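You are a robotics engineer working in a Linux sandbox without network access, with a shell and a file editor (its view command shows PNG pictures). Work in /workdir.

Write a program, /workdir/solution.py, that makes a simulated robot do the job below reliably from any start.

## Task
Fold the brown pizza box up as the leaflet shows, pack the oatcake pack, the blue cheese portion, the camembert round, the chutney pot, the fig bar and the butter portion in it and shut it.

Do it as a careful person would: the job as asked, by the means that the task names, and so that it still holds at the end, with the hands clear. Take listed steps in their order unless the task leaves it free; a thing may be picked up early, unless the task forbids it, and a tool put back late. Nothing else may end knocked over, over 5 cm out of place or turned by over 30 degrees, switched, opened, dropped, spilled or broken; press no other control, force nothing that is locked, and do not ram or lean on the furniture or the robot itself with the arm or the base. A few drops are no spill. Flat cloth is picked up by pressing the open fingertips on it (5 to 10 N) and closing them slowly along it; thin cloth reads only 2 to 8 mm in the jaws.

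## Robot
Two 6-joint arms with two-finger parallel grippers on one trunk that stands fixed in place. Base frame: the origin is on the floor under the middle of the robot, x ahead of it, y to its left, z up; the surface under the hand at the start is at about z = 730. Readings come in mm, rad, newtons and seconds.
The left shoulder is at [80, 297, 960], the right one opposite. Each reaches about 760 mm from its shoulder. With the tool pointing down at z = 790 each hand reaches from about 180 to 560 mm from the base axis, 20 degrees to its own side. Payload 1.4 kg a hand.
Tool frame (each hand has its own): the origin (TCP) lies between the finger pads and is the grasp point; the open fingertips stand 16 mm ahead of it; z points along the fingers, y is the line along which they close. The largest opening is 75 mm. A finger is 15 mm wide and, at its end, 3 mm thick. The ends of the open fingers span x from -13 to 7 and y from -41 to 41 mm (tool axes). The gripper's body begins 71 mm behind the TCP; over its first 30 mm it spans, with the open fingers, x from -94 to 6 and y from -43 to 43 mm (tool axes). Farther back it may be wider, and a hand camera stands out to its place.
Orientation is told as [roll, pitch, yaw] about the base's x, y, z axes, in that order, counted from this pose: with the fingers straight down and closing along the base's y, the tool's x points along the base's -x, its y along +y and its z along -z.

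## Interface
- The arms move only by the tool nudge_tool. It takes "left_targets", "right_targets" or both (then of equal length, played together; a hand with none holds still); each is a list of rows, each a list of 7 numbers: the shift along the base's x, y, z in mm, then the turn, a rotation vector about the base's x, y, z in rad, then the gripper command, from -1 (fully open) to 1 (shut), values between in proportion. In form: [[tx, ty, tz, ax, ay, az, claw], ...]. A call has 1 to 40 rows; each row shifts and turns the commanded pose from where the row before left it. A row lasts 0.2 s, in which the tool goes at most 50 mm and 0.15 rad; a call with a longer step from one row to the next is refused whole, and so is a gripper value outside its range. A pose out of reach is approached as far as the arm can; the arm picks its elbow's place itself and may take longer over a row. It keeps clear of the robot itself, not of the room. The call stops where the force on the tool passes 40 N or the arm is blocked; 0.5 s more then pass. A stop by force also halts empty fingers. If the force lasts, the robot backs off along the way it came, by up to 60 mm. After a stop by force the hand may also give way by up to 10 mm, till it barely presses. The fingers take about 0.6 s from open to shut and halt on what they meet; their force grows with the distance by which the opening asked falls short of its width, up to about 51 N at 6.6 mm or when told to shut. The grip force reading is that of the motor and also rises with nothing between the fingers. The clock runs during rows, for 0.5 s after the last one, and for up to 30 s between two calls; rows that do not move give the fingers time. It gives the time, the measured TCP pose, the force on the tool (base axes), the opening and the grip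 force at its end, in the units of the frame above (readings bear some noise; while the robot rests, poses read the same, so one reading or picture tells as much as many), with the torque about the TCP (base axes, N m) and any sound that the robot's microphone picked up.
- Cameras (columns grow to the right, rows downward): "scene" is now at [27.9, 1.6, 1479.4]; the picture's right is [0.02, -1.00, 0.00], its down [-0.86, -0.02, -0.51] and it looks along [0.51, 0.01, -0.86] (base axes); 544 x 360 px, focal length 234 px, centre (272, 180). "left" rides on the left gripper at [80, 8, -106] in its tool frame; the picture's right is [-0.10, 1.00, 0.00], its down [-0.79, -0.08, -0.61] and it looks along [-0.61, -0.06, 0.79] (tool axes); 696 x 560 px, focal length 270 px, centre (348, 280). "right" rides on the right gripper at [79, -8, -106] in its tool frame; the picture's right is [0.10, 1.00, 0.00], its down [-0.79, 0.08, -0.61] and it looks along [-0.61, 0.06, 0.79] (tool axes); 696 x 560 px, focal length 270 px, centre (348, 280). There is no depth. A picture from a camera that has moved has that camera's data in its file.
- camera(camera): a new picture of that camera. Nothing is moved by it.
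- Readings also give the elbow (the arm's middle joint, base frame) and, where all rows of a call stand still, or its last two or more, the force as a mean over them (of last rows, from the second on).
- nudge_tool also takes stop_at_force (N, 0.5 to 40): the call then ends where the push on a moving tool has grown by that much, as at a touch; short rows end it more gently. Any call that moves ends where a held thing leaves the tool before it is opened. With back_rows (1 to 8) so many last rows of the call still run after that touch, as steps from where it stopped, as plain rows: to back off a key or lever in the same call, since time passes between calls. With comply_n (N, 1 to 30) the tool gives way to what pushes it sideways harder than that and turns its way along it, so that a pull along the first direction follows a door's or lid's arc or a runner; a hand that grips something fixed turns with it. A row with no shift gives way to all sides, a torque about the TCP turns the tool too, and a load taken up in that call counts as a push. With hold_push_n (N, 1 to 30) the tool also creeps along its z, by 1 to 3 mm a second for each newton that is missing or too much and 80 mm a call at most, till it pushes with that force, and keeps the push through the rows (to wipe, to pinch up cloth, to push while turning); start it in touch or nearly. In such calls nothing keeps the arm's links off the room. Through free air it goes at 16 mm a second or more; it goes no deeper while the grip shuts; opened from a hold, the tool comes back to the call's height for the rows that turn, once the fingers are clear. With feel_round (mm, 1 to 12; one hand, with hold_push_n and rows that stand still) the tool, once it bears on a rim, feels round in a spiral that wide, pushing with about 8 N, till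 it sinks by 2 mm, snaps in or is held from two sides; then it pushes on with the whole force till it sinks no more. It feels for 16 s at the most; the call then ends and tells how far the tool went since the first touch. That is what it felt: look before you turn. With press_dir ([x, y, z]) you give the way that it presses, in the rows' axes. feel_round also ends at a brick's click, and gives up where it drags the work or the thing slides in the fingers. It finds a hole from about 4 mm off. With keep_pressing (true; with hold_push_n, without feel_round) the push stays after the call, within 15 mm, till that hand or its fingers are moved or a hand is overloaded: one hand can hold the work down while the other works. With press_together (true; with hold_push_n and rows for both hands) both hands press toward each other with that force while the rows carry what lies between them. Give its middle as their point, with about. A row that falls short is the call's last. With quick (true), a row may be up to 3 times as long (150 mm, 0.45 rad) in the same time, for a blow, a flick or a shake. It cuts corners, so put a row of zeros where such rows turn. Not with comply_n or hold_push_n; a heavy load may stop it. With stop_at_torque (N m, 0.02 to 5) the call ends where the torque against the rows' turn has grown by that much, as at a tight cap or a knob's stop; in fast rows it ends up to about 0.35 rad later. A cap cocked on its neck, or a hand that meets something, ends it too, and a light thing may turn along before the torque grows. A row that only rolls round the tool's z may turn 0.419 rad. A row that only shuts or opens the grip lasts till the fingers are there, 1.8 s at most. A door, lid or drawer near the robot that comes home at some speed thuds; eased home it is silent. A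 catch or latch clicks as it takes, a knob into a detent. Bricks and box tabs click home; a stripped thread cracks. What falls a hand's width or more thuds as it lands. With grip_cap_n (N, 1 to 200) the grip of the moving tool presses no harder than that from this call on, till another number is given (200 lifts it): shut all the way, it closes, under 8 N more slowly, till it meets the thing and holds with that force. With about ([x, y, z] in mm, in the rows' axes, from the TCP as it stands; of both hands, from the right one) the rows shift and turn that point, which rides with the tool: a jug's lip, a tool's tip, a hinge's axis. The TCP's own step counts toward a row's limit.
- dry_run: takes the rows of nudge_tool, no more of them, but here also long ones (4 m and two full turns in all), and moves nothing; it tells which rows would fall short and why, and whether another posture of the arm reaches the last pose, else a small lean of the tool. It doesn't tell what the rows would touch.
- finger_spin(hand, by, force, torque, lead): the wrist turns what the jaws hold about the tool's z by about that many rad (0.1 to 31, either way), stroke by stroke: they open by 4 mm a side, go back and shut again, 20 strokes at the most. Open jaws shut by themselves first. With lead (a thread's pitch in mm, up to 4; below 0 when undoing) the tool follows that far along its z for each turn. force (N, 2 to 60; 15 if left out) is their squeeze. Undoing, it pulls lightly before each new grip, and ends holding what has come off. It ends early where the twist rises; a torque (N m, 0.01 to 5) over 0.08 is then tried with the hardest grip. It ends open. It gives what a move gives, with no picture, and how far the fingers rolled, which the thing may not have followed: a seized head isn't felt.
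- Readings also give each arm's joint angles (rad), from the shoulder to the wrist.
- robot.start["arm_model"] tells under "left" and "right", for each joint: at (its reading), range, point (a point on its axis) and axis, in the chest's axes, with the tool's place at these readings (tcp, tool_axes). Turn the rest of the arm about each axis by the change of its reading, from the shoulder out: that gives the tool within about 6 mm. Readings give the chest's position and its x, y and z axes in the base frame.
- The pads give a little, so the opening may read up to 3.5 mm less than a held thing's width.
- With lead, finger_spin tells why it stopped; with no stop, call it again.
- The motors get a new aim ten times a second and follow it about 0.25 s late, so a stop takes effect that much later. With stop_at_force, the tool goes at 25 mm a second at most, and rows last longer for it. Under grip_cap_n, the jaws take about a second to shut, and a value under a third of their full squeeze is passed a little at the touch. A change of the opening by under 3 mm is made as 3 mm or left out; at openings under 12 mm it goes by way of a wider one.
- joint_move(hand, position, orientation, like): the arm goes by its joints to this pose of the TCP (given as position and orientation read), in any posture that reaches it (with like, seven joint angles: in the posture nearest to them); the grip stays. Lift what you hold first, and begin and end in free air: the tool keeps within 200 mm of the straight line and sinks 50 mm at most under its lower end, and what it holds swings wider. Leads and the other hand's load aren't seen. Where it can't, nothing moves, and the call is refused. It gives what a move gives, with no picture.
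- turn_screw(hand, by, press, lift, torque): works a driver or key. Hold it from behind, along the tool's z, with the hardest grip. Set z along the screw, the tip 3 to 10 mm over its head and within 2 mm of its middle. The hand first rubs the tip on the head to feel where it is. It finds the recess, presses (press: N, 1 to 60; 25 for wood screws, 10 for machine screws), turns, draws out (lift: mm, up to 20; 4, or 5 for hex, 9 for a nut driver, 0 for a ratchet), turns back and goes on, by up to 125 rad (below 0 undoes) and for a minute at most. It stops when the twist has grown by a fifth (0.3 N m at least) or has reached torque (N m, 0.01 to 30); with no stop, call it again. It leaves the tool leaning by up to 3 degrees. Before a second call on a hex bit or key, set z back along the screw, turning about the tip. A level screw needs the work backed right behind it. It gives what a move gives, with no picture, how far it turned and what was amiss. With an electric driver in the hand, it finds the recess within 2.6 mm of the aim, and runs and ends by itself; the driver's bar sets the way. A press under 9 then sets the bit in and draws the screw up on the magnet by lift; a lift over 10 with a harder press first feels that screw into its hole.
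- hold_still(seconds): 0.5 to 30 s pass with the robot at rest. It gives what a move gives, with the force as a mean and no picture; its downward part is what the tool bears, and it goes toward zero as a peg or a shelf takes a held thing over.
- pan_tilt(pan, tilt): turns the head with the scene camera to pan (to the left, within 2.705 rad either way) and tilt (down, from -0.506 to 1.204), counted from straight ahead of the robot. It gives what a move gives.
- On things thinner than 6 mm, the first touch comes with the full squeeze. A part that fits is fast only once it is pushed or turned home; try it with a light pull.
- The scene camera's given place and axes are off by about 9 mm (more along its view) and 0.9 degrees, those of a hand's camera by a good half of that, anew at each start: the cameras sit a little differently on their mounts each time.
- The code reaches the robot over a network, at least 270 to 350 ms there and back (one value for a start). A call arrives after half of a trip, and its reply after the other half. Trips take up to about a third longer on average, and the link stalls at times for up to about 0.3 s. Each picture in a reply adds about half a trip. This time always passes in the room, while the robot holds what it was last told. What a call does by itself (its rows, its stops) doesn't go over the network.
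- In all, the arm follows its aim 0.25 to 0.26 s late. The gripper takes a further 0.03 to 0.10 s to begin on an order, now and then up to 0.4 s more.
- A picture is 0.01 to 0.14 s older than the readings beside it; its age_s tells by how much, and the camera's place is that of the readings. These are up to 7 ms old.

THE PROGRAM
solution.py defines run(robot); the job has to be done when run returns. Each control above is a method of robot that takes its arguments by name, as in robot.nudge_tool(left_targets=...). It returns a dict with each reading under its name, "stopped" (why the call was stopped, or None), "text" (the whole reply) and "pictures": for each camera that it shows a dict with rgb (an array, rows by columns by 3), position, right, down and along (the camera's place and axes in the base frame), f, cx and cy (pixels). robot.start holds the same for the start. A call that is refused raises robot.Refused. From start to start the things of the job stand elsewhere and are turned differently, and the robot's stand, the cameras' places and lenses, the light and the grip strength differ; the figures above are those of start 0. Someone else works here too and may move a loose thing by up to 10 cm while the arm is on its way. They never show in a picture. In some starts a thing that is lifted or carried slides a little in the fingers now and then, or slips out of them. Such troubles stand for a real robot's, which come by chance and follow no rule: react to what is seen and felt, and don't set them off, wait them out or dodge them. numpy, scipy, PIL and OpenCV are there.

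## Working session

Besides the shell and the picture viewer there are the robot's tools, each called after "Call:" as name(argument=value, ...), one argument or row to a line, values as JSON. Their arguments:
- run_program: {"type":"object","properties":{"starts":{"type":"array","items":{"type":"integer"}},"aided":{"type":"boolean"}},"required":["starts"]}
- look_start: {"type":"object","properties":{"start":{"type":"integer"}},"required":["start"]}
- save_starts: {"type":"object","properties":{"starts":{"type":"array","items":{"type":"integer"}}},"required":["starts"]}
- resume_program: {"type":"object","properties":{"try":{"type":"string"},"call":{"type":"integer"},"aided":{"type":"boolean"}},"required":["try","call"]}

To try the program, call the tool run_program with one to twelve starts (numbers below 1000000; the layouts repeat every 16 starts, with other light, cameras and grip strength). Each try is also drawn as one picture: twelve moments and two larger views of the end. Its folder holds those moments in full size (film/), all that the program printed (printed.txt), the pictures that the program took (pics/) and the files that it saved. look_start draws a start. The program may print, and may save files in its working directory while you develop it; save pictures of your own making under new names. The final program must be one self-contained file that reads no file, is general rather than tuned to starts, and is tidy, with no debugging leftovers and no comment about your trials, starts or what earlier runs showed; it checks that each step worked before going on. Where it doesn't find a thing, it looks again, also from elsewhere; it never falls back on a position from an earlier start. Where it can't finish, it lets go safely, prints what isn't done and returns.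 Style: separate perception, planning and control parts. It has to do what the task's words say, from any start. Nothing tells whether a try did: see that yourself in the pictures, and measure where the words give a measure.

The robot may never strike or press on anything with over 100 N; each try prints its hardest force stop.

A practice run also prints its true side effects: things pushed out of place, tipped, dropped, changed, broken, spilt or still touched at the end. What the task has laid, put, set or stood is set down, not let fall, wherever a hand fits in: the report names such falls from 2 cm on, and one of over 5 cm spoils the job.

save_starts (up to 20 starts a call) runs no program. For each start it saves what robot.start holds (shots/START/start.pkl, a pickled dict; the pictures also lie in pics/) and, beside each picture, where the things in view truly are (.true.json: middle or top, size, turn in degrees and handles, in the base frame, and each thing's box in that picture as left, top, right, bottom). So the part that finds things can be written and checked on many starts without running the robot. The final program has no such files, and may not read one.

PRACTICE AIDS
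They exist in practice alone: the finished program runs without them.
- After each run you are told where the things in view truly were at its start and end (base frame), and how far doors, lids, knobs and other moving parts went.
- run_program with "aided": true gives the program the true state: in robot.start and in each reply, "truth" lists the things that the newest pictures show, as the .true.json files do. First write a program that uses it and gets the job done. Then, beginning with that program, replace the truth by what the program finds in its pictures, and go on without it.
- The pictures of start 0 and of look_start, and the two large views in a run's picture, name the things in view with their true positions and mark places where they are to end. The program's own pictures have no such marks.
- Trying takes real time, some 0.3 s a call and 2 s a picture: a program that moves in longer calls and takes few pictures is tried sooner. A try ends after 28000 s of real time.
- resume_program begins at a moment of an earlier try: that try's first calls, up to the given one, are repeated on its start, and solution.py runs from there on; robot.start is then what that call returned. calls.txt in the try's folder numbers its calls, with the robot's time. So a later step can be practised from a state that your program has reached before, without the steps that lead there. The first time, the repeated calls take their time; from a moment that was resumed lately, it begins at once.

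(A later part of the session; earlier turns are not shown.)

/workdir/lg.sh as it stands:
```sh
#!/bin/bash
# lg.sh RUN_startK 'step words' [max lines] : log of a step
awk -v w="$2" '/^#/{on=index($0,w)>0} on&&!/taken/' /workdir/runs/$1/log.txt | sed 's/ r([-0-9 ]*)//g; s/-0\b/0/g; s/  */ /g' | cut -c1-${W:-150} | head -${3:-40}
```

```bash
cd /workdir; for s in 66 70 73 77 65; do echo "=== $s"; W=130 ./lg.sh 061_start$s roll 200 | awk '/> seat_tabs/{c++} c>=1' | awk '/^#/{exit} {print}' | head -18; done; grep -n -E "'front'|'rim'|'inner'|ear" src/a_geom.py | head
```

```text
=== 66
 > seat_tabs
 162 478s L(2 68 19) e(7 -10 -3) f(-1 0 1) w24 g4 | [448 -135 -3]
 163 479s L(2 69 19) e(7 -9 -3) f(-1 0 -4) w24 g4 | [448 -135 -3]
 164 480s L(1 70 19) e(6 -8 -3) f(-2 0 -6) w23 g3 | [448 -135 -3]
 165 483s L(1 89 16) e(6 -7 4) f(0 0 0) w10 g44 | rim=53 inner=124 [448 -134 -2]
 166 486s L(1 91 6) e(6 -5 0) f(0 0 -18) w11 g10 | rim=58 inner=121 [448 -133 -2]
 167 489s L(-3 71 6) e(2 -5 -9) f(-1 3 4) w40 g1 | rim=43 inner=114 [447 -132 -1]
 168 490s L(-3 65 17) e(2 -11 2) f(0 3 3) w40 g1 | front=87 rim=40 inner=108 [446 -131 -1 t2]
 169 491s L(-4 66 17) e(1 -10 2) f(0 3 -1) w40 g1 | [446 -131 -1 t2]
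 170 493s L(-5 67 17) e(0 -9 2) f(0 3 -2) w41 g1 | [446 -130 -1 t1]
 171 496s L(-7 95 12) e(-2 -1 0) f(0 -1 1) w9 g53 | front=91 rim=57 inner=122 [445 -128 0 t2]
 STOP 172 stopped in row 11 (left hand): the force on the tool passed its limit at 40 N (the readings are from after the stop); th
 172 499s L(-6 95 6) e(-1 -1 0) f(0 -1 -23) w10 g16 | rim=60 inner=120 [445 -128 0]
 INTERRUPTED seat_tabs stopped in row 11 (left hand): the force on the tool passed ['seat_tabs:1603', 'play:930']
 > free_hands
 > withdraw left
 173 503s L(-14 97 65) e(-2 -2 -12) f(0 1 4) w75 g0 | front=52 rim=32 inner=77 [445 -126 0]
 > regain left
=== 70
 > seat_tabs
 178 508s L(-2 93 13) e(3 -3 1) f(0 -1 -1) w9 g43 | rim=55 inner=123 [445 -155 -4]
 179 511s L(-2 92 9) e(3 -4 3) f(0 -1 -20) w10 g15 | rim=60 inner=120 [445 -155 -4]
 180 514s L(-5 71 14) e(0 -5 -1) f(0 2 2) w40 g1 | front=88 rim=44 inner=109 [445 -155 -3 t1]
 181 517s L(-6 95 12) e(-1 -1 0) f(0 -2 0) w9 g56 | front=91 rim=57 inner=123 NS=92 [444 -152 -2 t1]
 182 520s L(-5 96 5) e(0 0 -1) f(0 -1 -23) w9 g18 | rim=60 inner=119 [444 -152 -2]
 183 524s L(-6 75 11) e(-1 -1 -4) f(0 2 3) w40 g2 | front=88 rim=45 inner=109 [444 -152 -2]
 184 526s L(-7 97 9) e(-2 1 -3) f(0 -1 1) w8 g56 | front=91 rim=57 inner=122 [443 -151 -2 t1]
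 185 529s L(-6 97 2) e(-1 1 -4) f(0 -1 -14) w10 g5 | rim=60 inner=120 [443 -151 -2]
 186 532s L(-5 74 11) e(0 -2 -4) f(0 2 2) w40 g1 | front=88 rim=44 inner=108 [443 -151 -2]
 187 535s L(-6 97 9) e(-1 1 -3) f(0 -2 0) w8 g56 | front=91 rim=57 inner=122 [443 -150 -2 t2]
 STOP 188 stopped in row 13 (left hand): the arm was blocked; the commanded pose is now the measured one
 188 538s L(-3 95 10) e(2 -1 4) f(1 -2 -29) w9 g19 | rim=60 inner=119 [443 -150 -2]
 INTERRUPTED seat_tabs stopped in row 13 (left hand): the arm was blocked; the comm ['seat_tabs:1603', 'play:930']
 > free_hands
 > withdraw left
 189 543s L(-15 98 65) e(-5 -1 -12) f(0 1 5) w74 g0 | front=52 rim=34 inner=74 [442 -148 -1]
 > regain left
=== 73
 > seat_tabs
 210 562s L(-7 46 50) e(-2 -32 28) f(2 -1 -19) w22 g0 | NFE=108 [401 -177 2]
 211 563s L(-8 46 48) e(-3 -32 26) f(2 -1 -24) w22 g0 | front=84 [401 -177 2]
 STOP 212 stopped in row 3 (left hand): the arm was blocked; the commanded pose is now the measured one
 212 565s L(-6 40 57) e(-1 -38 35) f(2 -2 -31) w23 g0 | rim=14 [400 -177 2]
 INTERRUPTED seat_tabs stopped in row 3 (left hand): the arm was blocked; the comma ['seat_tabs:1596', 'play:930']
 > free_hands
 > withdraw left
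 213 568s L(-14 67 71) e(-2 7 -16) f(0 0 4) w75 g0 | front=49 inner=94 NFE=90 [400 -178 2]
 > regain left
 214 569s | front=52 inner=85 [400 -178 2]
 > withdraw right
 215 574s R(-97 -58 78) e(-1 -1 1) f(0 0 1) w75 g0 | inner=83 NS=82 [400 -178 1]
 > regain right
 216 575s | [400 -179 1]
 217 579s L(-87 553 198) e(-3 0 -2) f(0 0 2) w75 g0 | inner=72 [400 -179 1]
=== 77
 > seat_tabs
 209 594s L(-2 93 12) e(3 -3 0) f(0 0 2) w9 g47 | rim=70 inner=110 [408 -167 0]
 210 597s L(-1 93 9) e(4 -3 3) f(0 -1 -19) w10 g13 | [408 -167 0]
 211 600s L(-4 72 10) e(1 -4 -5) f(0 2 3) w40 g2 | rim=62 inner=95 [408 -167 0]
 212 603s L(-7 95 9) e(-2 -1 -3) f(0 -1 0) w9 g54 | rim=67 inner=113 NS=91 [407 -164 1 t2]
 213 607s L(-8 95 8) e(-3 -1 2) f(0 -1 -23) w9 g16 | [407 -164 1]
 214 610s L(-6 74 11) e(-1 -2 -4) f(0 2 3) w40 g1 | rim=60 inner=96 [407 -164 1]
 215 613s L(-8 96 9) e(-3 0 -3) f(0 -1 0) w9 g54 | rim=65 inner=115 [406 -163 1 t2]
 216 616s L(-8 95 8) e(-3 -1 2) f(1 -1 -16) w10 g10 | [406 -163 1]
 217 618s L(-6 75 9) e(-1 -1 -6) f(0 2 2) w40 g1 | rim=59 inner=98 [406 -163 1]
 218 620s L(-6 72 11) e(-1 -4 -4) f(0 2 4) w40 g1 | rim=56 [406 -163 1]
 219 623s L(-9 97 9) e(-4 1 -3) f(0 -2 -2) w9 g53 | front=90 rim=61 inner=118 [406 -162 1 t1]
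 220 626s L(-10 99 3) e(-5 3 -3) f(0 -1 -27) w9 g18 | rim=66 inner=113 [406 -162 1]
 221 630s L(-6 75 10) e(-1 -1 -5) f(0 2 1) w40 g1 | front=88 rim=57 inner=98 [406 -162 1]
 222 632s L(-6 75 73) e(-1 -1 -3) f(0 1 2) w75 g0 | front=52 rim=40 inner=70 [406 -162 1]
 223 636s L(-94 540 196) e(-3 1 -4) f(1 0 7) w75 g0 | [406 -162 1]
 224 639s R(-91 -43 77) e(4 0 1) f(-1 -1 4) w40 g0 | NS=82 [406 -162 1]
=== 65
 > seat_tabs
 181 508s L(-2 75 19) e(3 -3 -3) f(-1 0 -7) w22 g7 | [404 -204 -3]
 182 509s L(-2 74 19) e(3 -4 -3) f(-1 -1 -11) w22 g7 | NFE=90 [404 -204 -3]
 183 510s L(-2 74 18) e(3 -4 -4) f(-1 -1 -14) w23 g9 | [404 -204 -3]
 184 513s L(-2 92 16) e(3 -4 4) f(-1 0 1) w10 g53 | rim=70 inner=108 [404 -204 -3]
 185 516s L(-2 91 3) e(3 -5 -3) f(0 -1 -19) w11 g10 | [404 -203 -3]
 186 519s L(-8 84 7) e(-3 8 -8) f(0 1 2) w40 g0 | [404 -203 -3]
 187 520s L(-5 77 19) e(0 1 4) f(0 0 3) w40 g0 | [404 -203 -3]
 188 522s L(-8 84 13) e(-3 8 -2) f(1 0 -3) w40 g0 | [404 -203 -3]
 189 525s L(-13 96 11) e(-8 0 -1) f(1 -2 -4) w9 g60 | rim=72 [403 -199 -2]
 EXTRA 190 heard click, click
 190 528s L(-11 96 3) e(-6 0 -3) f(1 -1 -25) w9 g16 | rim=82 inner=99 [402 -199 -2]
 191 531s L(-7 97 71) e(-2 1 -5) f(0 0 1) w36 g0 | [402 -199 -2]
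 192 536s L(-118 572 198) e(-1 5 -2) f(0 -1 3) w36 g0 | [402 -199 -2]
 193 539s R(-86 -42 78) e(4 -1 2) f(-1 0 1) w40 g0 | [420 -189 1]
15:from scipy.optimize import linear_sum_assignment
108:        """Joint angles near q for the pose, and how far they fall short of it."""
124:        bearing = np.arctan2(*(p + R @ [-44, 0, -130] - self.points[0])[1::-1])
126:        roll = (bearing - heading + np.pi) % (2 * np.pi) - np.pi
128:        q, short = self.follow(p, R, np.array([side * bearing, 0.8, 1.4, 0.8, 1.57, side * np.clip(roll, -2, 2)]), margin)
169:        'front': ('base', mirrored([(95.3, 99), (95.3, 148)])),
170:        'rim': ('front', mirrored([(91.5, 148), (91.5, 154.8)])),
171:        'inner': ('rim', mirrored([(91.3, 154.8), (88.5, 201.5), (69, 201.5), (69, 204.3), (35, 204.3), (35, 201.5)])),
177:        'front ear': ('side', [(97.5, 95.4), (97.5, 155.3), (131.5, 155.3), (141.5, 134.5), (141.5, 95.4)]),
178:        'back ear': ('side', [(97.5, -95.9), (97.5, -153.5), (131, -153.5), (141.5, -133), (141.5, -95.9)]),
```

```bash
cd /workdir; for s in 64 65 67 68 69 71 72 74 66 70 73 77; do echo "=== $s"; awk '/^# roll/{on=1} on' runs/061_start$s/log.txt | awk '/> sweep/{c++;next} c==2' | sed -n '5,7p' | sed 's/-0\b/0/g; s/  */ /g' | cut -c9-100; done
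```

```text
=== 64
s L(0 84 68) e(5 -5 5) r(-1 -2 0) f(-1 -1 -4) w24 g1 | rim=13 inner=30 NFE=93 FFE=93 [412 -1
s L(1 80 64) e(6 -6 9) r(-3 0 -1) f(0 -7 -14) w24 g6 | rim=20 inner=41 [412 -182 -3]
s L(0 76 59) e(5 -8 12) r(-4 0 0) f(0 -7 -19) w25 g9 | rim=35 inner=45 [412 -182 -3]
=== 65
s L(-1 87 67) e(4 -2 4) r(-1 -1 0) f(-1 -2 -3) w24 g1 | rim=14 inner=32 NFE=94 FFE=94 [404 -
s L(0 83 63) e(5 -3 8) r(-2 1 0) f(1 -8 -14) w24 g6 | rim=19 inner=41 NFE=96 FFE=96 [404 -20
s L(0 81 54) e(5 -3 7) r(-2 0 0) f(0 -8 -18) w23 g10 | rim=48 inner=53 [404 -204 -3]
=== 67
s L(0 84 68) e(5 -5 5) r(-1 -1 0) f(-1 -1 -3) w23 g2 | rim=12 inner=28 NFE=93 FFE=93 [407 -1
s L(0 79 63) e(5 -7 8) r(-3 0 -1) f(0 -6 -13) w24 g5 | rim=20 inner=39 [407 -166 -1]
s L(-1 76 59) e(4 -8 12) r(-4 0 -1) f(0 -7 -19) w25 g9 | rim=35 inner=44 [407 -166 -1]
=== 68
s L(-1 85 67) e(4 -4 4) r(-1 -1 0) f(-1 -2 -3) w24 g2 | rim=17 inner=29 [446 -159 -2]
s L(0 81 64) e(5 -5 9) r(-3 0 -1) f(0 -6 -13) w24 g6 | rim=23 inner=37 [446 -159 -2]
s L(0 78 52) e(5 -6 5) r(-1 -1 0) f(0 -5 -15) w23 g9 | rim=68 [446 -159 -2]
=== 69
s L(-3 83 68) e(2 -6 5) r(-1 -1 0) f(-1 -1 -4) w24 g2 | rim=10 inner=29 [405 -184 -2]
s L(-2 79 64) e(3 -7 9) r(-3 0 -1) f(0 -6 -13) w25 g5 | rim=19 inner=42 FFE=92 [405 -184 -2]
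s L(-3 77 57) e(2 -7 10) r(-3 0 -1) f(0 -6 -18) w22 g9 | rim=36 inner=60 [405 -184 -2]
=== 71
s L(-1 86 65) e(4 -3 2) r(0 -1 0) f(-1 -1 -3) w23 g1 | rim=14 inner=28 NFE=95 FFE=94 [440 -1
s L(-1 82 61) e(4 -4 6) r(-3 0 -1) f(0 -6 -14) w23 g5 | rim=20 inner=37 [440 -140 -3]
s L(-1 78 56) e(4 -6 9) r(-3 0 0) f(0 -6 -19) w24 g9 | rim=40 inner=40 [440 -140 -3]
=== 72
s L(0 85 67) e(5 -4 4) r(-1 -2 1) f(-2 -1 -4) w24 g2 | rim=17 inner=30 NFE=94 FFE=94 [412 -1
s L(1 81 64) e(6 -5 9) r(-3 -1 0) f(0 -6 -13) w24 g5 | rim=24 inner=39 [412 -184 -3]
s L(1 77 58) e(6 -7 11) r(-3 0 0) f(0 -7 -19) w25 g8 | rim=42 inner=42 [412 -184 -3]
=== 74
s L(0 87 67) e(5 -2 4) r(-1 -1 0) f(-1 -3 -4) w23 g1 | rim=19 inner=25 NFE=95 FFE=95 [402 -2
s L(1 83 63) e(6 -3 8) r(-2 0 0) f(0 -8 -14) w24 g6 | rim=27 inner=31 [402 -210 -4]
s L(1 81 51) e(6 -3 4) r(-1 0 0) f(0 -7 -17) w23 g7 | rim=74 NFE=97 FFE=97 [402 -210 -4]
=== 66
s L(0 85 65) e(5 -4 2) r(0 -2 0) f(-1 -1 -3) w23 g1 | rim=12 inner=32 NFE=94 FFE=94 [448 -13
s L(1 83 62) e(6 -3 7) r(-3 -1 0) f(-1 -7 -14) w24 g6 | rim=17 inner=42 [448 -135 -3]
s L(2 80 58) e(7 -4 11) r(-4 0 0) f(0 -8 -20) w24 g9 | rim=24 inner=62 [448 -135 -3]
=== 70
s L(-1 87 66) e(4 -2 3) r(-1 -1 0) f(-1 -3 -4) w23 g1 | rim=13 inner=34 NFE=94 FFE=94 [445 -
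s L(0 84 63) e(5 -2 8) r(-3 0 -1) f(0 -8 -14) w24 g6 | rim=17 inner=42 [445 -156 -4]
s L(0 80 56) e(5 -4 9) r(-3 0 0) f(0 -7 -19) w24 g9 | rim=24 inner=70 [445 -156 -4]
=== 73
s L(-1 87 68) e(4 -2 5) r(0 -1 0) f(-1 -3 -3) w24 g1 | rim=14 inner=34 NFE=93 FFE=93 [402 -1
s L(0 83 66) e(5 -3 11) r(-3 0 -1) f(0 -8 -14) w25 g7 | rim=18 inner=44 [402 -199 -4]
s L(0 81 49) e(5 -3 2) r(-1 -1 0) f(0 -5 -15) w23 g6 | rim=25 inner=109 [402 -199 -4]
=== 77
s L(1 85 67) e(6 -4 4) r(-1 -2 1) f(-1 -1 -3) w23 g2 | rim=10 inner=42 NFE=93 FFE=93 [409 -1
s L(2 82 63) e(7 -4 8) r(-3 0 0) f(0 -7 -14) w24 g5 | rim=16 inner=56 [409 -171 -2]
s L(2 79 51) e(7 -5 4) r(-2 -1 0) f(0 -6 -17) w24 g6 | rim=47 inner=83 [409 -171 -2]
```

```bash
cd /workdir; for s in 68 65 69; do echo "=== $s"; W=175 ./lg.sh 061_start$s shut 200 | awk '/^#/{c++} c==1' | head -30; done
```

```text
=== 68
# shut the lid n=382 t=1019 cpu=34
 > hold_front
 383 1023s L(-5 99 70) e(0 4 -8) f(0 0 2) w45 g0 | [452 -94 -1]
 384 look73 l ok 0.80/64 (447 -94 -1) err(-5 0 0) | [452 -94 -1]
 385 1028s L(-4 96 26) e(1 1 0) f(0 0 -11) w9 g50 | [452 -91 -1]
 386 1034s L(-4 96 27) e(1 1 1) f(0 -2 -11) w9 g50 R(-22 -113 93) e(-12 7 -5) f(2 2 -1) w0 g37 | back=80 lid=4 NBE=89 [452 -90 -1]
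 387 1037s R(-17 -76 79) e(-7 -4 -12) f(-1 3 -5) w0 g37 | back=90 lid=38 [452 -90 -1]
 388 1041s L(0 87 55) e(0 3 -1) f(0 -1 0) w0 g38 | back=88 lid=26 [450 -75 -2]
 389 1043s L(2 85 55) e(2 1 -1) f(0 0 1) w0 g38 | [450 -75 -2]
 390 1046s R(-22 -60 66) e(-12 -4 -10) f(1 4 -11) w0 g37 | back=90 lid=49 flap=87 [451 -71 -2]
 391 1047s L(3 84 56) e(3 0 0) f(0 -2 0) w0 g38 R(-20 -53 66) e(-10 -5 1) f(4 8 -21) w0 g36 | flap=96 [452 -64 -2]
 392 look74 l ok 0.78/82 (447 -66 -2) err(-5 -2 0) NBE-6 | [452 -64 -2]
 393 1050s L(5 46 62) e(5 -11 6) f(-1 -3 0) w0 g38 R(-19 -81 68) e(-10 -4 2) f(4 10 -20) w0 g36 | lid=45 flap=104 [453 -62 -1]
 394 look75 l ok 0.79/61 (448 -64 -1) err(-5 -2 0) NBE-6 | [453 -62 -1]
 395 1052s L(-1 26 70) e(-1 -28 13) f(-1 -2 1) w0 g37 R(-18 -72 69) e(-8 6 4) f(2 7 -15) w0 g37 | lid=39 flap=133 [450 -47 2]
 396 look76 l ok 0.77/85 (447 -45 2) err(-3 2 0) NBE-6 | [450 -47 2]
 397 1055s L(10 123 95) e(2 1 -5) f(-1 1 1) w0 g38 | lid=64 flap=86 FBE=90 [450 -46 1]
 398 1058s R(-22 -84 56) e(-8 9 1) f(2 0 -21) w0 g36 | back=86 lid=81 flap=81 [450 -46 1]
 399 1064s | [450 -46 1]
 400 1067s L(-31 150 90) e(-1 0 0) f(0 0 0) w60 g0 R(-15 -95 132) e(-1 -2 -3) f(-1 0 2) w0 g36 | lid=53 [452 -44 2]
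 401 look77 l ok 0.89/26 (448 -47 1) err(-4 -3 -1) | [452 -44 2]
=== 65
# shut the lid n=373 t=1012 cpu=36
 > hold_front
 374 1016s L(-5 99 72) e(0 4 -6) f(0 0 1) w45 g0 | [422 -181 -2]
 375 look69 l ok 0.71/66 (421 -179 -2) err(-1 2 0) | [422 -181 -2]
 376 1021s L(-5 96 28) e(0 1 2) f(0 0 -13) w9 g60 | [423 -179 -1]
 377 1026s L(-6 95 28) e(-1 0 2) f(0 -2 -12) w9 g60 R(-20 -111 100) e(-10 9 2) f(2 2 -2) w0 g45 | back=82 lid=4 NBE=89 [423 -179 -1]
 378 1030s R(-14 -88 75) e(-4 -15 -16) f(0 7 -4) w0 g46 | back=91 lid=23 [423 -179 -1]
 379 1034s L(4 87 58) e(4 3 2) f(0 -1 -1) w0 g46 | back=85 lid=11 [424 -156 -4]
 380 1035s L(4 84 57) e(4 0 1) f(0 -1 0) w0 g46 | [424 -156 -4]
 381 1036s L(3 81 58) e(3 -3 2) f(0 -1 -1) w0 g45 | [424 -156 -4]
 382 1039s R(-35 -62 53) e(-25 -6 -23) f(1 2 -3) w0 g46 | back=82 lid=9 [423 -136 -3]
 383 1041s L(0 75 60) e(0 -9 4) f(0 -1 0) w0 g45 R(-36 -50 49) e(-26 -2 -17) f(1 3 -10) w0 g46 | back=90 [423 -131 -2]
 384 look70 l REJECT 0.40/-20 (421 -211 -1) err(-2 -80 1) NBE-6 | [423 -131 -2]
 385 1044s L(-2 57 71) e(-2 -27 15) f(0 0 1) w0 g46 R(-36 -50 49) e(-26 -1 -16) f(1 5 -10) w0 g46 | [423 -131 -2]
 386 look71 l REJECT 0.38/-22 (420 -185 3) err(-3 -54 5) NBE-6 | [423 -131 -2]
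 387 1046s L(-3 40 83) e(-3 -44 27) f(0 0 1) w0 g46 R(-38 -44 49) e(-28 5 -16) f(0 4 -5) w0 g47 | FBE=90 [421 -124 -3]
 388 look72 l REJECT 0.42/-15 (420 -172 2) err(-1 -48 5) NBE-6 FBE-6 | [421 -124 -3]
 389 1049s L(0 171 95) e(0 1 -5) f(-1 1 2) w0 g46 | [421 -124 -3]
 390 1052s R(-64 -68 20) e(-54 -23 -35) f(0 2 -5) w0 g46 | back=78 [421 -123 -3]
 391 1058s | [421 -123 -3]
 392 1061s L(-28 151 95) e(2 1 5) f(0 0 -2) w60 g0 R(-12 -47 135) e(-2 -1 0) f(0 0 1) w0 g46 | lid=14 [421 -123 -3]
 393 look73 l ok 0.76/26 (419 -131 -3) err(-2 -8 0) back+4 | back=84 [421 -123 -3]
=== 69
# shut the lid n=358 t=959 cpu=31
 > hold_front
 359 963s L(-5 97 72) e(0 2 -6) f(0 0 1) w46 g0 | [416 -62 -1]
 360 look69 l ok 0.80/81 (412 -62 -1) err(-4 0 0) | [416 -62 -1]
 361 968s L(-5 95 28) e(0 0 2) f(0 0 -12) w9 g50 | [417 -61 -1 t1]
 362 974s L(-5 95 28) e(0 0 2) f(0 -2 -11) w9 g50 R(-23 -114 93) e(-13 6 -5) f(2 2 -1) w0 g39 | back=81 lid=3 NBE=89 [417 -60 0]
 363 977s R(-16 -75 82) e(-6 -2 -9) f(0 3 -5) w0 g38 | back=90 lid=39 [417 -60 0]
 364 981s L(0 85 55) e(0 1 -1) f(0 0 1) w0 g39 | back=88 lid=28 [416 -46 -1]
 365 984s R(-20 -62 69) e(-10 -6 -7) f(2 7 -15) w0 g38 | back=91 lid=51 [416 -46 -1]
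 366 986s L(1 84 55) e(1 0 -1) f(0 -2 1) w0 g39 R(-16 -52 70) e(-6 -4 4) f(4 8 -21) w0 g38 | lid=48 [419 -34 0]
 367 look70 l ok 0.76/76 (415 -36 -1) err(-4 -2 -1) back-4 NBE-6 | flap=92 [419 -34 0]
 368 988s L(0 51 60) e(3 -8 3) f(-1 -4 1) w0 g39 R(-19 -77 71) e(-6 -3 6) f(4 10 -21) w0 g38 | lid=45 flap=98 NBE=92 [419 -33 0]
 369 look71 l ok 0.69/65 (415 -33 0) err(-4 0 0) back-4 NBE-8 | [419 -33 0]
 370 991s L(-2 29 69) e(1 -26 12) f(-1 -2 2) w0 g39 R(-18 -73 73) e(-4 4 8) f(3 10 -18) w0 g39 | lid=39 flap=123 [418 -21 2]
 371 look72 l ok 0.78/79 (412 -19 2) err(-6 2 0) back-4 NBE-8 | [418 -21 2]
 372 994s L(11 127 97) e(3 0 -3) f(-1 1 2) w0 g39 | lid=65 flap=85 [418 -21 2]
 373 997s R(-19 -80 57) e(-5 8 3) f(2 1 -23) w0 g39 | back=86 lid=81 flap=79 NBE=89 [418 -21 2]
 374 1002s | [418 -21 2]
 375 1006s L(-30 150 90) e(0 0 0) f(0 0 0) w60 g0 R(-15 -89 133) e(-1 -1 -2) f(-1 0 2) w0 g38 | lid=54 [419 -20 3]
 376 look73 l ok 0.65/11 (416 -21 3) err(-3 -1 0) | [419 -20 3]
```

```bash
cd /workdir; for s in 68 69 65; do echo "=== $s"; W=175 ./lg.sh 061_start$s shut 200 | awk '/^#/{c++} c==2' | head -30; tail -1 runs/061_start$s/log.txt; done; W=150 ./lg.sh 061_start65 raise 40; ls runs/061_start65 runs/061_start65/film; ls runs/061_start65/pics | tail -20
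```

```text
=== 68
# shut the lid n=401 t=1067 cpu=35
 402 1072s R(-194 -509 199) e(-4 -1 -1) f(0 0 2) w0 g37 | [452 -44 2]
 > hold_front
 403 1076s L(-6 95 77) e(-1 0 -1) f(0 0 -1) w45 g0 | [452 -44 2]
 404 look78 l ok 0.59/26 (448 -45 2) err(-4 -1 0) | [452 -44 2]
 405 1082s L(-4 95 27) e(1 0 1) f(0 0 -12) w9 g50 | NBE=87 [452 -45 2]
 406 1087s L(-5 93 28) e(0 -2 2) f(0 -1 -11) w9 g50 R(-22 -112 94) e(-12 8 -4) f(1 1 0) w0 g36 | back=58 lid=50 [452 -45 2]
 407 1090s R(-21 -69 84) e(-11 4 -7) f(0 2 -5) w0 g36 | back=80 lid=60 NBE=89 [452 -45 2]
 408 1094s L(1 86 55) e(1 2 -1) f(0 -1 0) w0 g38 | [451 -37 2]
 409 1097s R(-24 -56 65) e(-14 0 -11) f(0 2 -8) w0 g37 | back=89 lid=71 flap=94 [450 -38 2]
 410 1099s L(2 88 52) e(2 4 -4) f(0 -3 2) w0 g39 R(-23 -54 65) e(-13 -6 -1) f(3 7 -18) w0 g37 | lid=69 flap=97 [450 -37 2]
 411 look79 l ok 0.72/40 (445 -39 2) err(-5 -2 0) NBE-6 | [450 -37 2]
 412 1102s L(4 165 95) e(2 1 -5) f(-1 1 1) w0 g39 | lid=92 [448 -27 3]
 413 1104s R(-22 -51 50) e(-15 1 -5) f(2 1 -20) w0 g37 | [448 -27 3]
 414 1110s | [448 -27 3]
 415 1114s L(-32 150 90) e(-2 0 0) f(0 0 1) w60 g0 R(-9 -52 131) e(-1 -1 -3) f(-1 -1 3) w0 g37 | flap=87 [449 -27 3]
 416 look80 l REJECT 0.45/1 (446 -29 4) err(-3 -2 1) NBE-5 | [449 -27 3]
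 > search
 417 1118s L(-135 416 199) e(-3 2 -1) f(1 0 4) w60 g0 | [449 -27 3]
 418 1120s R(-73 -231 253) e(-1 -3 -2) f(0 0 2) w60 g0 | [449 -27 3]
 419 look81 r ok 0.70/67 (445 -27 4) err(-4 0 1) NBE-5 | [449 -27 3]
 420 1126s L(-33 149 89) e(-3 -1 -1) f(0 0 1) w60 g0 | [449 -27 3]
 421 look82 l ok 0.87/11 (448 -79 4) err(-1 -52 1) | [449 -27 3]
 > free_hands
 > withdraw left
 422 1130s L(-36 203 123) e(-3 1 -6) f(0 -1 4) w75 g0 | [449 -27 3]
 423 1134s L(-119 460 199) e(-1 2 -1) f(0 0 3) w75 g0 | [449 -27 3]
 424 1137s R(-216 -468 197) e(-6 -1 -3) f(1 0 3) w60 g0 | [449 -27 3]
# END n=424 t=1137 base=0 front=90 rim=82 inner=97 back=87 lid=92 flap=87 NS=90 NFE=90 NBE=89 NW=90 FS=90 FFE=90 FBE=89 FW=90
=== 69
# shut the lid n=376 t=1006 cpu=33
 377 1011s R(-175 -532 199) e(-4 0 -1) f(1 0 2) w0 g38 | [419 -20 3]
 > hold_front
 378 1015s L(-7 94 74) e(-2 -1 -4) f(0 0 0) w45 g0 | [419 -20 3]
 379 look74 l ok 0.57/10 (414 -19 3) err(-5 1 0) | [419 -20 3]
 380 1020s L(-5 93 27) e(0 -2 1) f(0 0 -12) w9 g50 | NBE=87 [419 -21 3]
 381 1026s L(-5 92 27) e(0 -3 1) f(0 -1 -11) w9 g50 R(-21 -112 95) e(-11 8 -3) f(0 0 -1) w0 g38 | back=59 lid=50 [419 -21 3]
 382 1029s R(-21 -70 85) e(-11 3 -6) f(0 2 -5) w0 g38 | back=80 lid=60 NBE=89 [419 -21 3]
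 383 1033s L(1 85 54) e(1 1 -2) f(0 0 1) w0 g38 | rim=83 [419 -16 4]
 384 1036s R(-24 -57 66) e(-14 -1 -10) f(1 2 -9) w0 g39 | back=90 lid=70 [418 -17 4]
 385 1038s L(1 88 51) e(1 4 -5) f(0 -2 2) w0 g38 R(-24 -57 66) e(-14 -9 0) f(4 8 -20) w0 g39 | [418 -16 4]
 386 look75 l ok 0.73/44 (415 -45 4) err(-3 -29 0) NBE-6 | flap=91 [418 -16 4]
 387 1040s L(7 196 97) e(2 1 -3) f(-1 1 3) w0 g38 | lid=76 [418 -6 5]
 388 1043s R(-22 -19 61) e(-11 1 7) f(4 4 -27) w0 g38 | [418 -6 5]
 389 1049s | [418 -6 6]
 390 1053s L(-21 145 98) e(9 -5 8) f(-1 1 -2) w60 g0 R(-12 -20 131) e(-1 -1 -3) f(-1 -1 3) w0 g38 | lid=61 flap=86 [396 -34 11]
 391 look76 l ok 0.74/45 (391 -34 10) err(-5 0 -1) | [396 -34 11]
 > free_hands
 > withdraw left
 392 1057s L(16 136 134) e(1 4 -4) f(-1 -1 5) w75 g0 | back=77 lid=58 [393 -38 12]
 > withdraw right
 393 1062s R(-5 -41 166) e(-1 -3 -4) f(-1 0 4) w75 g0 | [393 -37 12]
 394 1065s L(-21 417 199) e(-3 3 -1) f(1 -1 4) w75 g0 | back=75 FBE=89 [393 -37 12]
 395 1069s R(-216 -495 199) e(-4 2 -1) f(1 0 2) w75 g0 | lid=49 [393 -37 12]
# END n=395 t=1069 base=0 front=90 rim=83 inner=96 back=75 lid=49 flap=85 NS=89 NFE=90 NBE=88 NW=87 FS=90 FFE=90 FBE=89 FW=89
=== 65
# shut the lid n=393 t=1061 cpu=38
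 394 1066s R(-136 -438 200) e(-6 -4 0) f(1 0 1) w0 g46 | NBE=86 [421 -123 -3]
 > hold_front
 395 1071s L(-11 99 77) e(-6 4 -1) f(0 0 3) w45 g0 | [421 -123 -3]
 396 look74 l ok 0.69/57 (422 -124 -3) err(1 -1 0) | [421 -123 -3]
 397 1077s L(-2 95 28) e(3 0 2) f(0 0 -13) w9 g60 | [421 -125 -3]
 398 1082s L(-4 94 29) e(1 -1 3) f(0 -2 -13) w9 g60 R(-22 -114 97) e(-12 6 -1) f(3 3 -2) w0 g46 | back=78 lid=10 NBE=89 [421 -125 -3]
 399 1085s R(-18 -72 84) e(-8 1 -6) f(0 2 -5) w0 g45 | back=90 lid=40 [421 -125 -3]
 400 1089s L(3 86 56) e(3 2 0) f(0 -1 -1) w0 g46 | rim=83 lid=33 [421 -118 -3]
 401 1091s L(2 85 56) e(2 1 0) f(0 -1 0) w0 g46 | [421 -118 -3]
 402 1092s L(2 83 57) e(2 -1 1) f(0 -1 0) w0 g46 | [421 -118 -3]
 403 1095s R(-19 -62 69) e(-9 -5 -7) f(0 3 -8) w0 g46 | lid=59 [421 -118 -3]
 404 1096s L(2 84 56) e(2 0 0) f(0 -2 0) w0 g46 R(-19 -60 67) e(-9 -12 2) f(5 12 -26) w0 g46 | [421 -117 -3]
 405 look75 l ok 0.62/19 (418 -112 -3) err(-3 5 0) back-4 NBE-7 | flap=82 [421 -117 -3]
 406 1099s L(7 70 58) e(4 -3 2) f(0 -5 0) w0 g46 R(-13 -71 68) e(-8 -11 3) f(5 13 -24) w0 g46 | flap=87 NBE=92 [421 -116 -3]
 407 look76 l ok 0.56/11 (418 -115 -3) err(-4 1 0) back-4 NBE-8 | [422 -116 -3]
 408 1102s L(5 162 94) e(3 0 -6) f(-1 1 2) w0 g46 | lid=77 [422 -106 -2]
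 409 1104s R(-13 -53 58) e(-8 0 3) f(3 4 -27) w0 g46 | flap=85 [422 -106 -2]
 410 1110s | [422 -106 -2]
 411 1114s L(-30 151 91) e(0 1 1) f(0 0 0) w60 g0 R(-7 -56 133) e(-1 -2 -1) f(-1 0 2) w0 g46 | lid=55 [423 -106 -2]
 412 look77 l REJECT 0.62/7 (420 -105 -3) err(-3 1 -1) | [423 -106 -2]
 > search
 413 1119s L(-149 480 199) e(-2 3 -1) f(1 0 3) w60 g0 | back=66 NBE=88 FBE=88 [423 -106 -2]
 414 1121s R(-32 -161 255) e(-3 -4 0) f(0 0 2) w60 g0 | back=51 lid=46 [423 -106 -2]
 415 look78 r REJECT 0.41/-12 (608 -98 20) err(185 8 22) back+36 | [423 -106 -2]
 416 1126s R(-46 -57 257) e(-1 0 2) f(0 0 -4) w60 g0 | [423 -106 -2]
 417 look79 r ok 0.57/23 (422 -132 -3) err(-1 -26 -1) back+36 | [423 -106 -2]
 418 1132s L(-30 147 90) e(0 -3 0) f(0 0 -2) w60 g0 | [423 -106 -2]
 419 look80 l ok 0.67/12 (421 -114 -2) err(-2 -8 0) | [423 -106 -2]
 > free_hands
# END n=422 t=1143 base=0 front=90 rim=83 inner=96 back=51 lid=46 flap=86 NS=90 NFE=90 NBE=87 NW=89 FS=89 FFE=90 FBE=86 FW=88
# raise the back wall n=285 t=800 cpu=18
 286 803s R(-2 -201 80) e(-2 -1 -2) f(0 1 2) w60 g0 | [419 -193 0]
 287 look50 r ok 0.83/53 (416 -194 -1) err(-3 -1 -1) | [419 -193 0]
 > hold_front
 > regain left
 288 804s | [419 -193 0]
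 289 808s L(-4 92 79) e(1 -3 1) f(1 0 -3) w45 g0 | [419 -193 0]
 290 look51 l ok 0.77/55 (416 -194 -1) err(-3 -1 -1) rim+5 inner-4 | [419 -193 0]
 291 813s L(-3 92 30) e(2 -3 4) f(0 0 -13) w9 g60 | [419 -196 0 t1]
 292 820s R(-91 -301 20) e(1 -1 -1) f(-1 1 2) w2 g21 | [419 -196 0 t1]
 293 824s R(-96 -79 198) e(-4 -26 1) f(-1 5 -2) w3 g18 | rim=85 inner=96 lid=-8 [416 -193 -2 t3]
 294 829s L(-4 96 30) e(1 1 4) f(0 -1 -13) w9 g61 R(-96 -78 198) e(-4 -25 1) f(-1 5 -2) w3 g17 | [416 -192 -2 t3]
 295 833s R(-92 -183 197) e(0 4 0) f(-1 0 2) w26 g0 | [418 -194 -1 t2]
 296 836s L(-2 95 71) e(3 0 -5) f(-1 1 4) w40 g0 | [418 -194 -1]
# raise the back wall n=296 t=836 cpu=19
 297 840s R(-149 -120 150) e(1 0 0) f(0 0 -2) w60 g0 | [418 -194 -1]
 298 look52 r ok 0.81/108 (412 -191 -1) err(-6 3 0) | [418 -194 -1]
runs/061_start65:
calls.txt
film
film.png
log.txt
pics
points.pkl
printed.txt
shots.pkl
solution.py

runs/061_start65/film:
00_0s.png
01_45s.png
02_90s.png
03_131s.png
04_185s.png
05_280s.png
06_348s.png
07_486s.png
08_673s.png
09_836s.png
10_981s.png
11_1143s.png
440_left.json
440_left.png
442_left.json
442_left.png
447_left.json
447_left.png
450_left.json
450_left.png
460_left.json
460_left.png
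462_left.json
462_left.png
467_left.json
467_left.png
470_right.json
470_right.png
472_right.json
472_right.png
474_left.json
474_left.png
```

View /workdir/runs/061_start68/film.png

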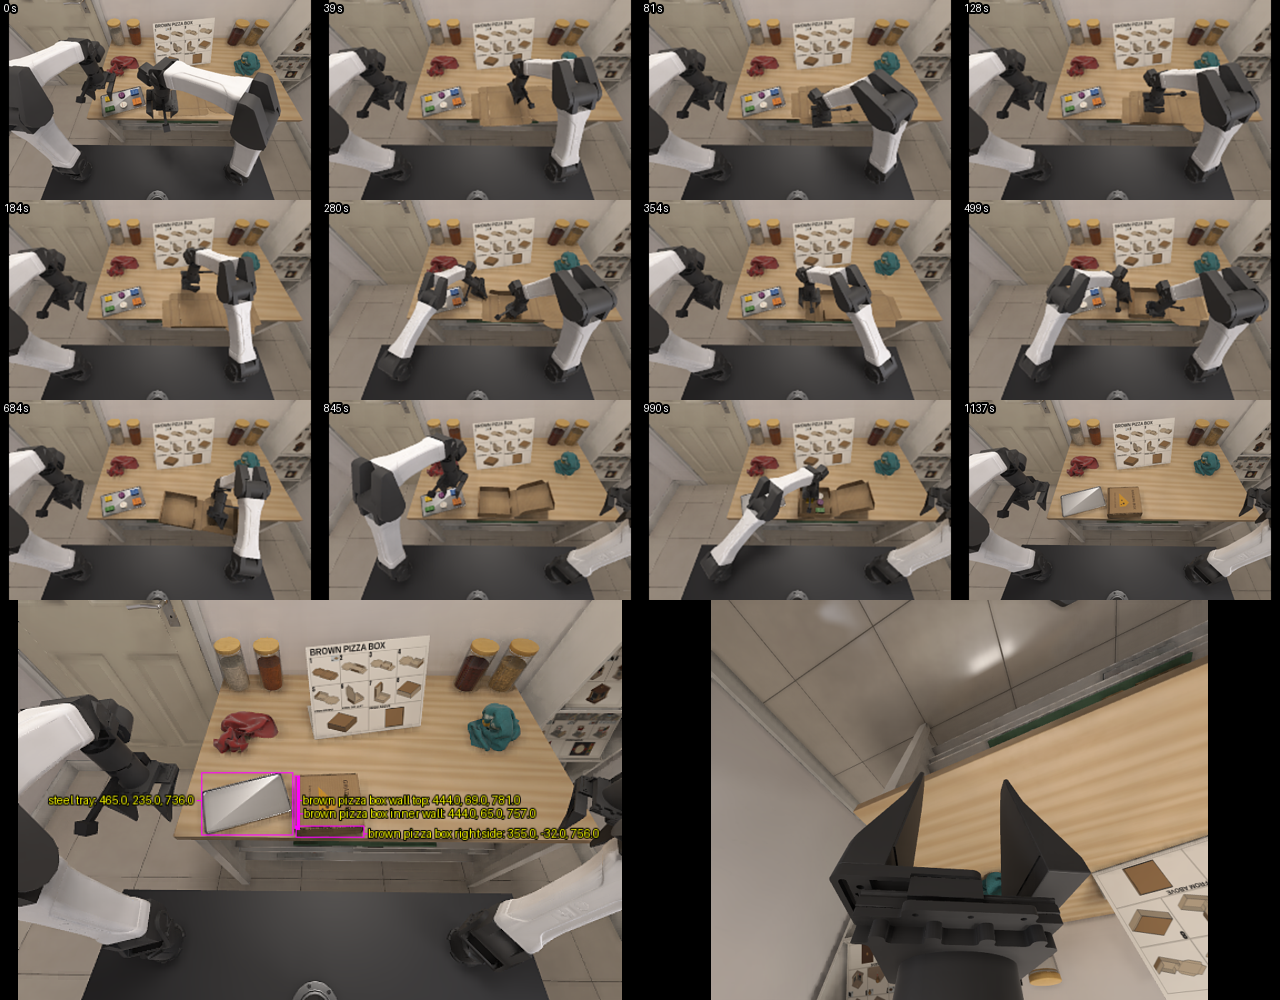

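```bash
cd /workdir; sed -n 140,219p src/a_geom.py; cat rp.py
```

```text
    def spheres(self, q, width):
        """The arm and gripper as spheres: rows of x, y, z, radius."""
        p, R, points, axes = self.chain(q)
        along = np.linspace(0, 1, 7)[:, None]
        wrist = points[5] + axes[5] * ((points[4] - points[5]) @ axes[5])
        motor = unit(points[4] - wrist)
        links = np.r_[points[1] + (points[2] - points[1]) * along, points[2] + (points[3] - points[2]) * along,
                      [wrist, wrist + 45 * motor, (wrist + points[3]) / 2 + 40 * motor]]
        hand = [(-44, 0, -125, 34), (-44, 0, -90, 34), (92, 0, -118, 24), (45, 0, -130, 14), (0, 0, -135, 14)]
        for s in (-1, 1):
            hand += [(-70, 35 * s, -87, 25), (-15, 35 * s, -87, 25)]
            hand += [(x, s * (width / 2 + y), z, r) for x, y, z, r in
                     ((0, 0, 8, 9), (-8, 2, -12, 16), (-20, 5, -40, 26), (-60, 12, -60, 20), (-15, 12, -60, 20))]
        hand = np.array(hand)
        return np.r_[np.c_[links, [45] * 14 + [38] * 3], np.c_[p + hand[:, :3] @ R.T, hand[:, 3]]]


# The blank, flat, in the box frame: origin under the middle of the base, Y toward the front wall,
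# X away from the robot. A panel's outline begins and ends on its crease.
CARD = 3.0


def mirrored(half):
    return half + [(-x, y) for x, y in half[::-1]]


def blank_panels():
    panels = {
        'base': (None, mirrored([(94, -99.2), (94, 99)])),
        'front': ('base', mirrored([(95.3, 99), (95.3, 148)])),
        'rim': ('front', mirrored([(91.5, 148), (91.5, 154.8)])),
        'inner': ('rim', mirrored([(91.3, 154.8), (88.5, 201.5), (69, 201.5), (69, 204.3), (35, 204.3), (35, 201.5)])),
        'back': ('base', mirrored([(94.5, -99.2), (94.5, -148.2)])),
        'lid': ('back', mirrored([(89.6, -148.2), (89.6, -336.5)])),
        'flap': ('lid', mirrored([(85, -336.5), (72.5, -378)]))}
    halves = {
        'side': ('base', [(94, -95.9), (143.2, -95.9), (143.2, 95.4), (94, 95.4)]),
        'front ear': ('side', [(97.5, 95.4), (97.5, 155.3), (131.5, 155.3), (141.5, 134.5), (141.5, 95.4)]),
        'back ear': ('side', [(97.5, -95.9), (97.5, -153.5), (131, -153.5), (141.5, -133), (141.5, -95.9)]),
        'wing': ('lid', [(89.6, -154.5), (99, -157), (110.5, -167), (122, -182), (131, -199), (131, -315), (89.6, -330)])}
    for where, sign in (('near ', -1), ('far ', 1)):
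        for name, (parent, outline) in halves.items():
            panels[where + name] = (where + parent if parent == 'side' else parent, [(sign * x, y) for x, y in outline])
    return panels


class Panel:
    def __init__(self, name, parent, outline):
        self.name, self.parent = name, parent
        self.outline = np.c_[outline, np.full(len(outline), CARD / 2)]
        self.hinge = (self.outline[0] + self.outline[-1]) / 2
        self.out = cross(unit(self.outline[0] - self.outline[-1]), UP)
        self.out *= np.sign(self.out @ (self.outline.mean(0) - self.hinge))
        self.axis = cross(self.out, UP)
        self.length = ((self.outline - self.hinge) @ self.out).max()


PANELS = {name: Panel(name, *data) for name, data in blank_panels().items()}
NAMES = list(PANELS)


def rides_on(name, other):
    return name is not None and (name == other or rides_on(PANELS[name].parent, other))


def riders(panels):
    return [name for name in NAMES if any(rides_on(name, other) for other in panels)]


RIDES = np.array([[rides_on(a, b) for b in NAMES] for a in NAMES])


def panel_poses(place, angles):
    """Rotation and shift of each panel, for the box's place (x, y, yaw) and its crease angles."""
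    turns, shifts = [turn(UP, place[2])], [np.array([place[0], place[1], TABLE])]
    for panel, angle in zip(list(PANELS.values())[1:], angles[1:]):
        parent = NAMES.index(panel.parent)
        turns.append(turns[parent] @ turn(panel.axis, angle))
        shifts.append(shifts[parent] + (turns[parent] - turns[-1]) @ panel.hinge)
    return np.array(turns), np.array(shifts)
"""replay logged shots: from rp import *; S=shots('052_start12'); B,sh,d=load(run,k)"""
import pickle,glob,numpy as np,cv2,os
exec(''.join(open(f).read() for f in sorted(glob.glob('/workdir/src/*.py'))))
from functools import lru_cache
START=pickle.load(open('/workdir/shots/3/start.pkl','rb')); ARMS={h:Arm(START,h) for h in('left','right')}
@lru_cache(None)
def shots(run): return pickle.load(open(f'/workdir/runs/{run}/shots.pkl','rb'))
def picfile(run,k):
    d=shots(run)[k]; fs=sorted(glob.glob(f'/workdir/runs/{run}/pics/*.png')); fs=[f for f in fs if not os.path.basename(f).startswith('000')]
    return fs[k+len(fs)-len(shots(run))]
def load(run,k):
    d=shots(run)[k]; pic=dict(d['pic'],rgb=cv2.imread(picfile(run,k))[...,::-1].copy())
    sh=Shot(pic,d['name'],ARMS[d['name']],d['read'],d['joints'],d['width'],d['other_spheres']); sh.mount,sh.mount_axes=d['mount'],d['mount_axes']
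    B=Belief(ARMS); B.mean,B.cov=d['mean'].copy(),d['cov'].astype(float); B.cov=(B.cov+B.cov.T)/2+1e-9*np.eye(len(B.cov)); sh.mask_robot(*B.camera(sh)[:2]); return B,sh,d
def overlay(B,sh,mean,im=None,col=(255,0,0),ignore=()):
    im=sh.rgb.copy() if im is None else im; e=Edges(B.camera(sh,mean)[0],mean[B.PLACE],mean[B.ANGLES],ignore)
    for u,v in e.pixels:
        if abs(u)<2000 and abs(v)<2000: cv2.circle(im,(int(round(u)),int(round(v))),1,col,-1)
    return im
def sheet(ims,name,cols=2,scale=1,flip=True):
    ims=[cv2.resize(i[::-1,::-1] if flip else i,None,fx=scale,fy=scale,interpolation=cv2.INTER_AREA) for i in ims]; ims+=[0*ims[0]]*(-len(ims)%cols)
    cv2.imwrite(name,np.vstack([np.hstack(ims[i:i+cols]) for i in range(0,len(ims),cols)])[...,::-1])
```

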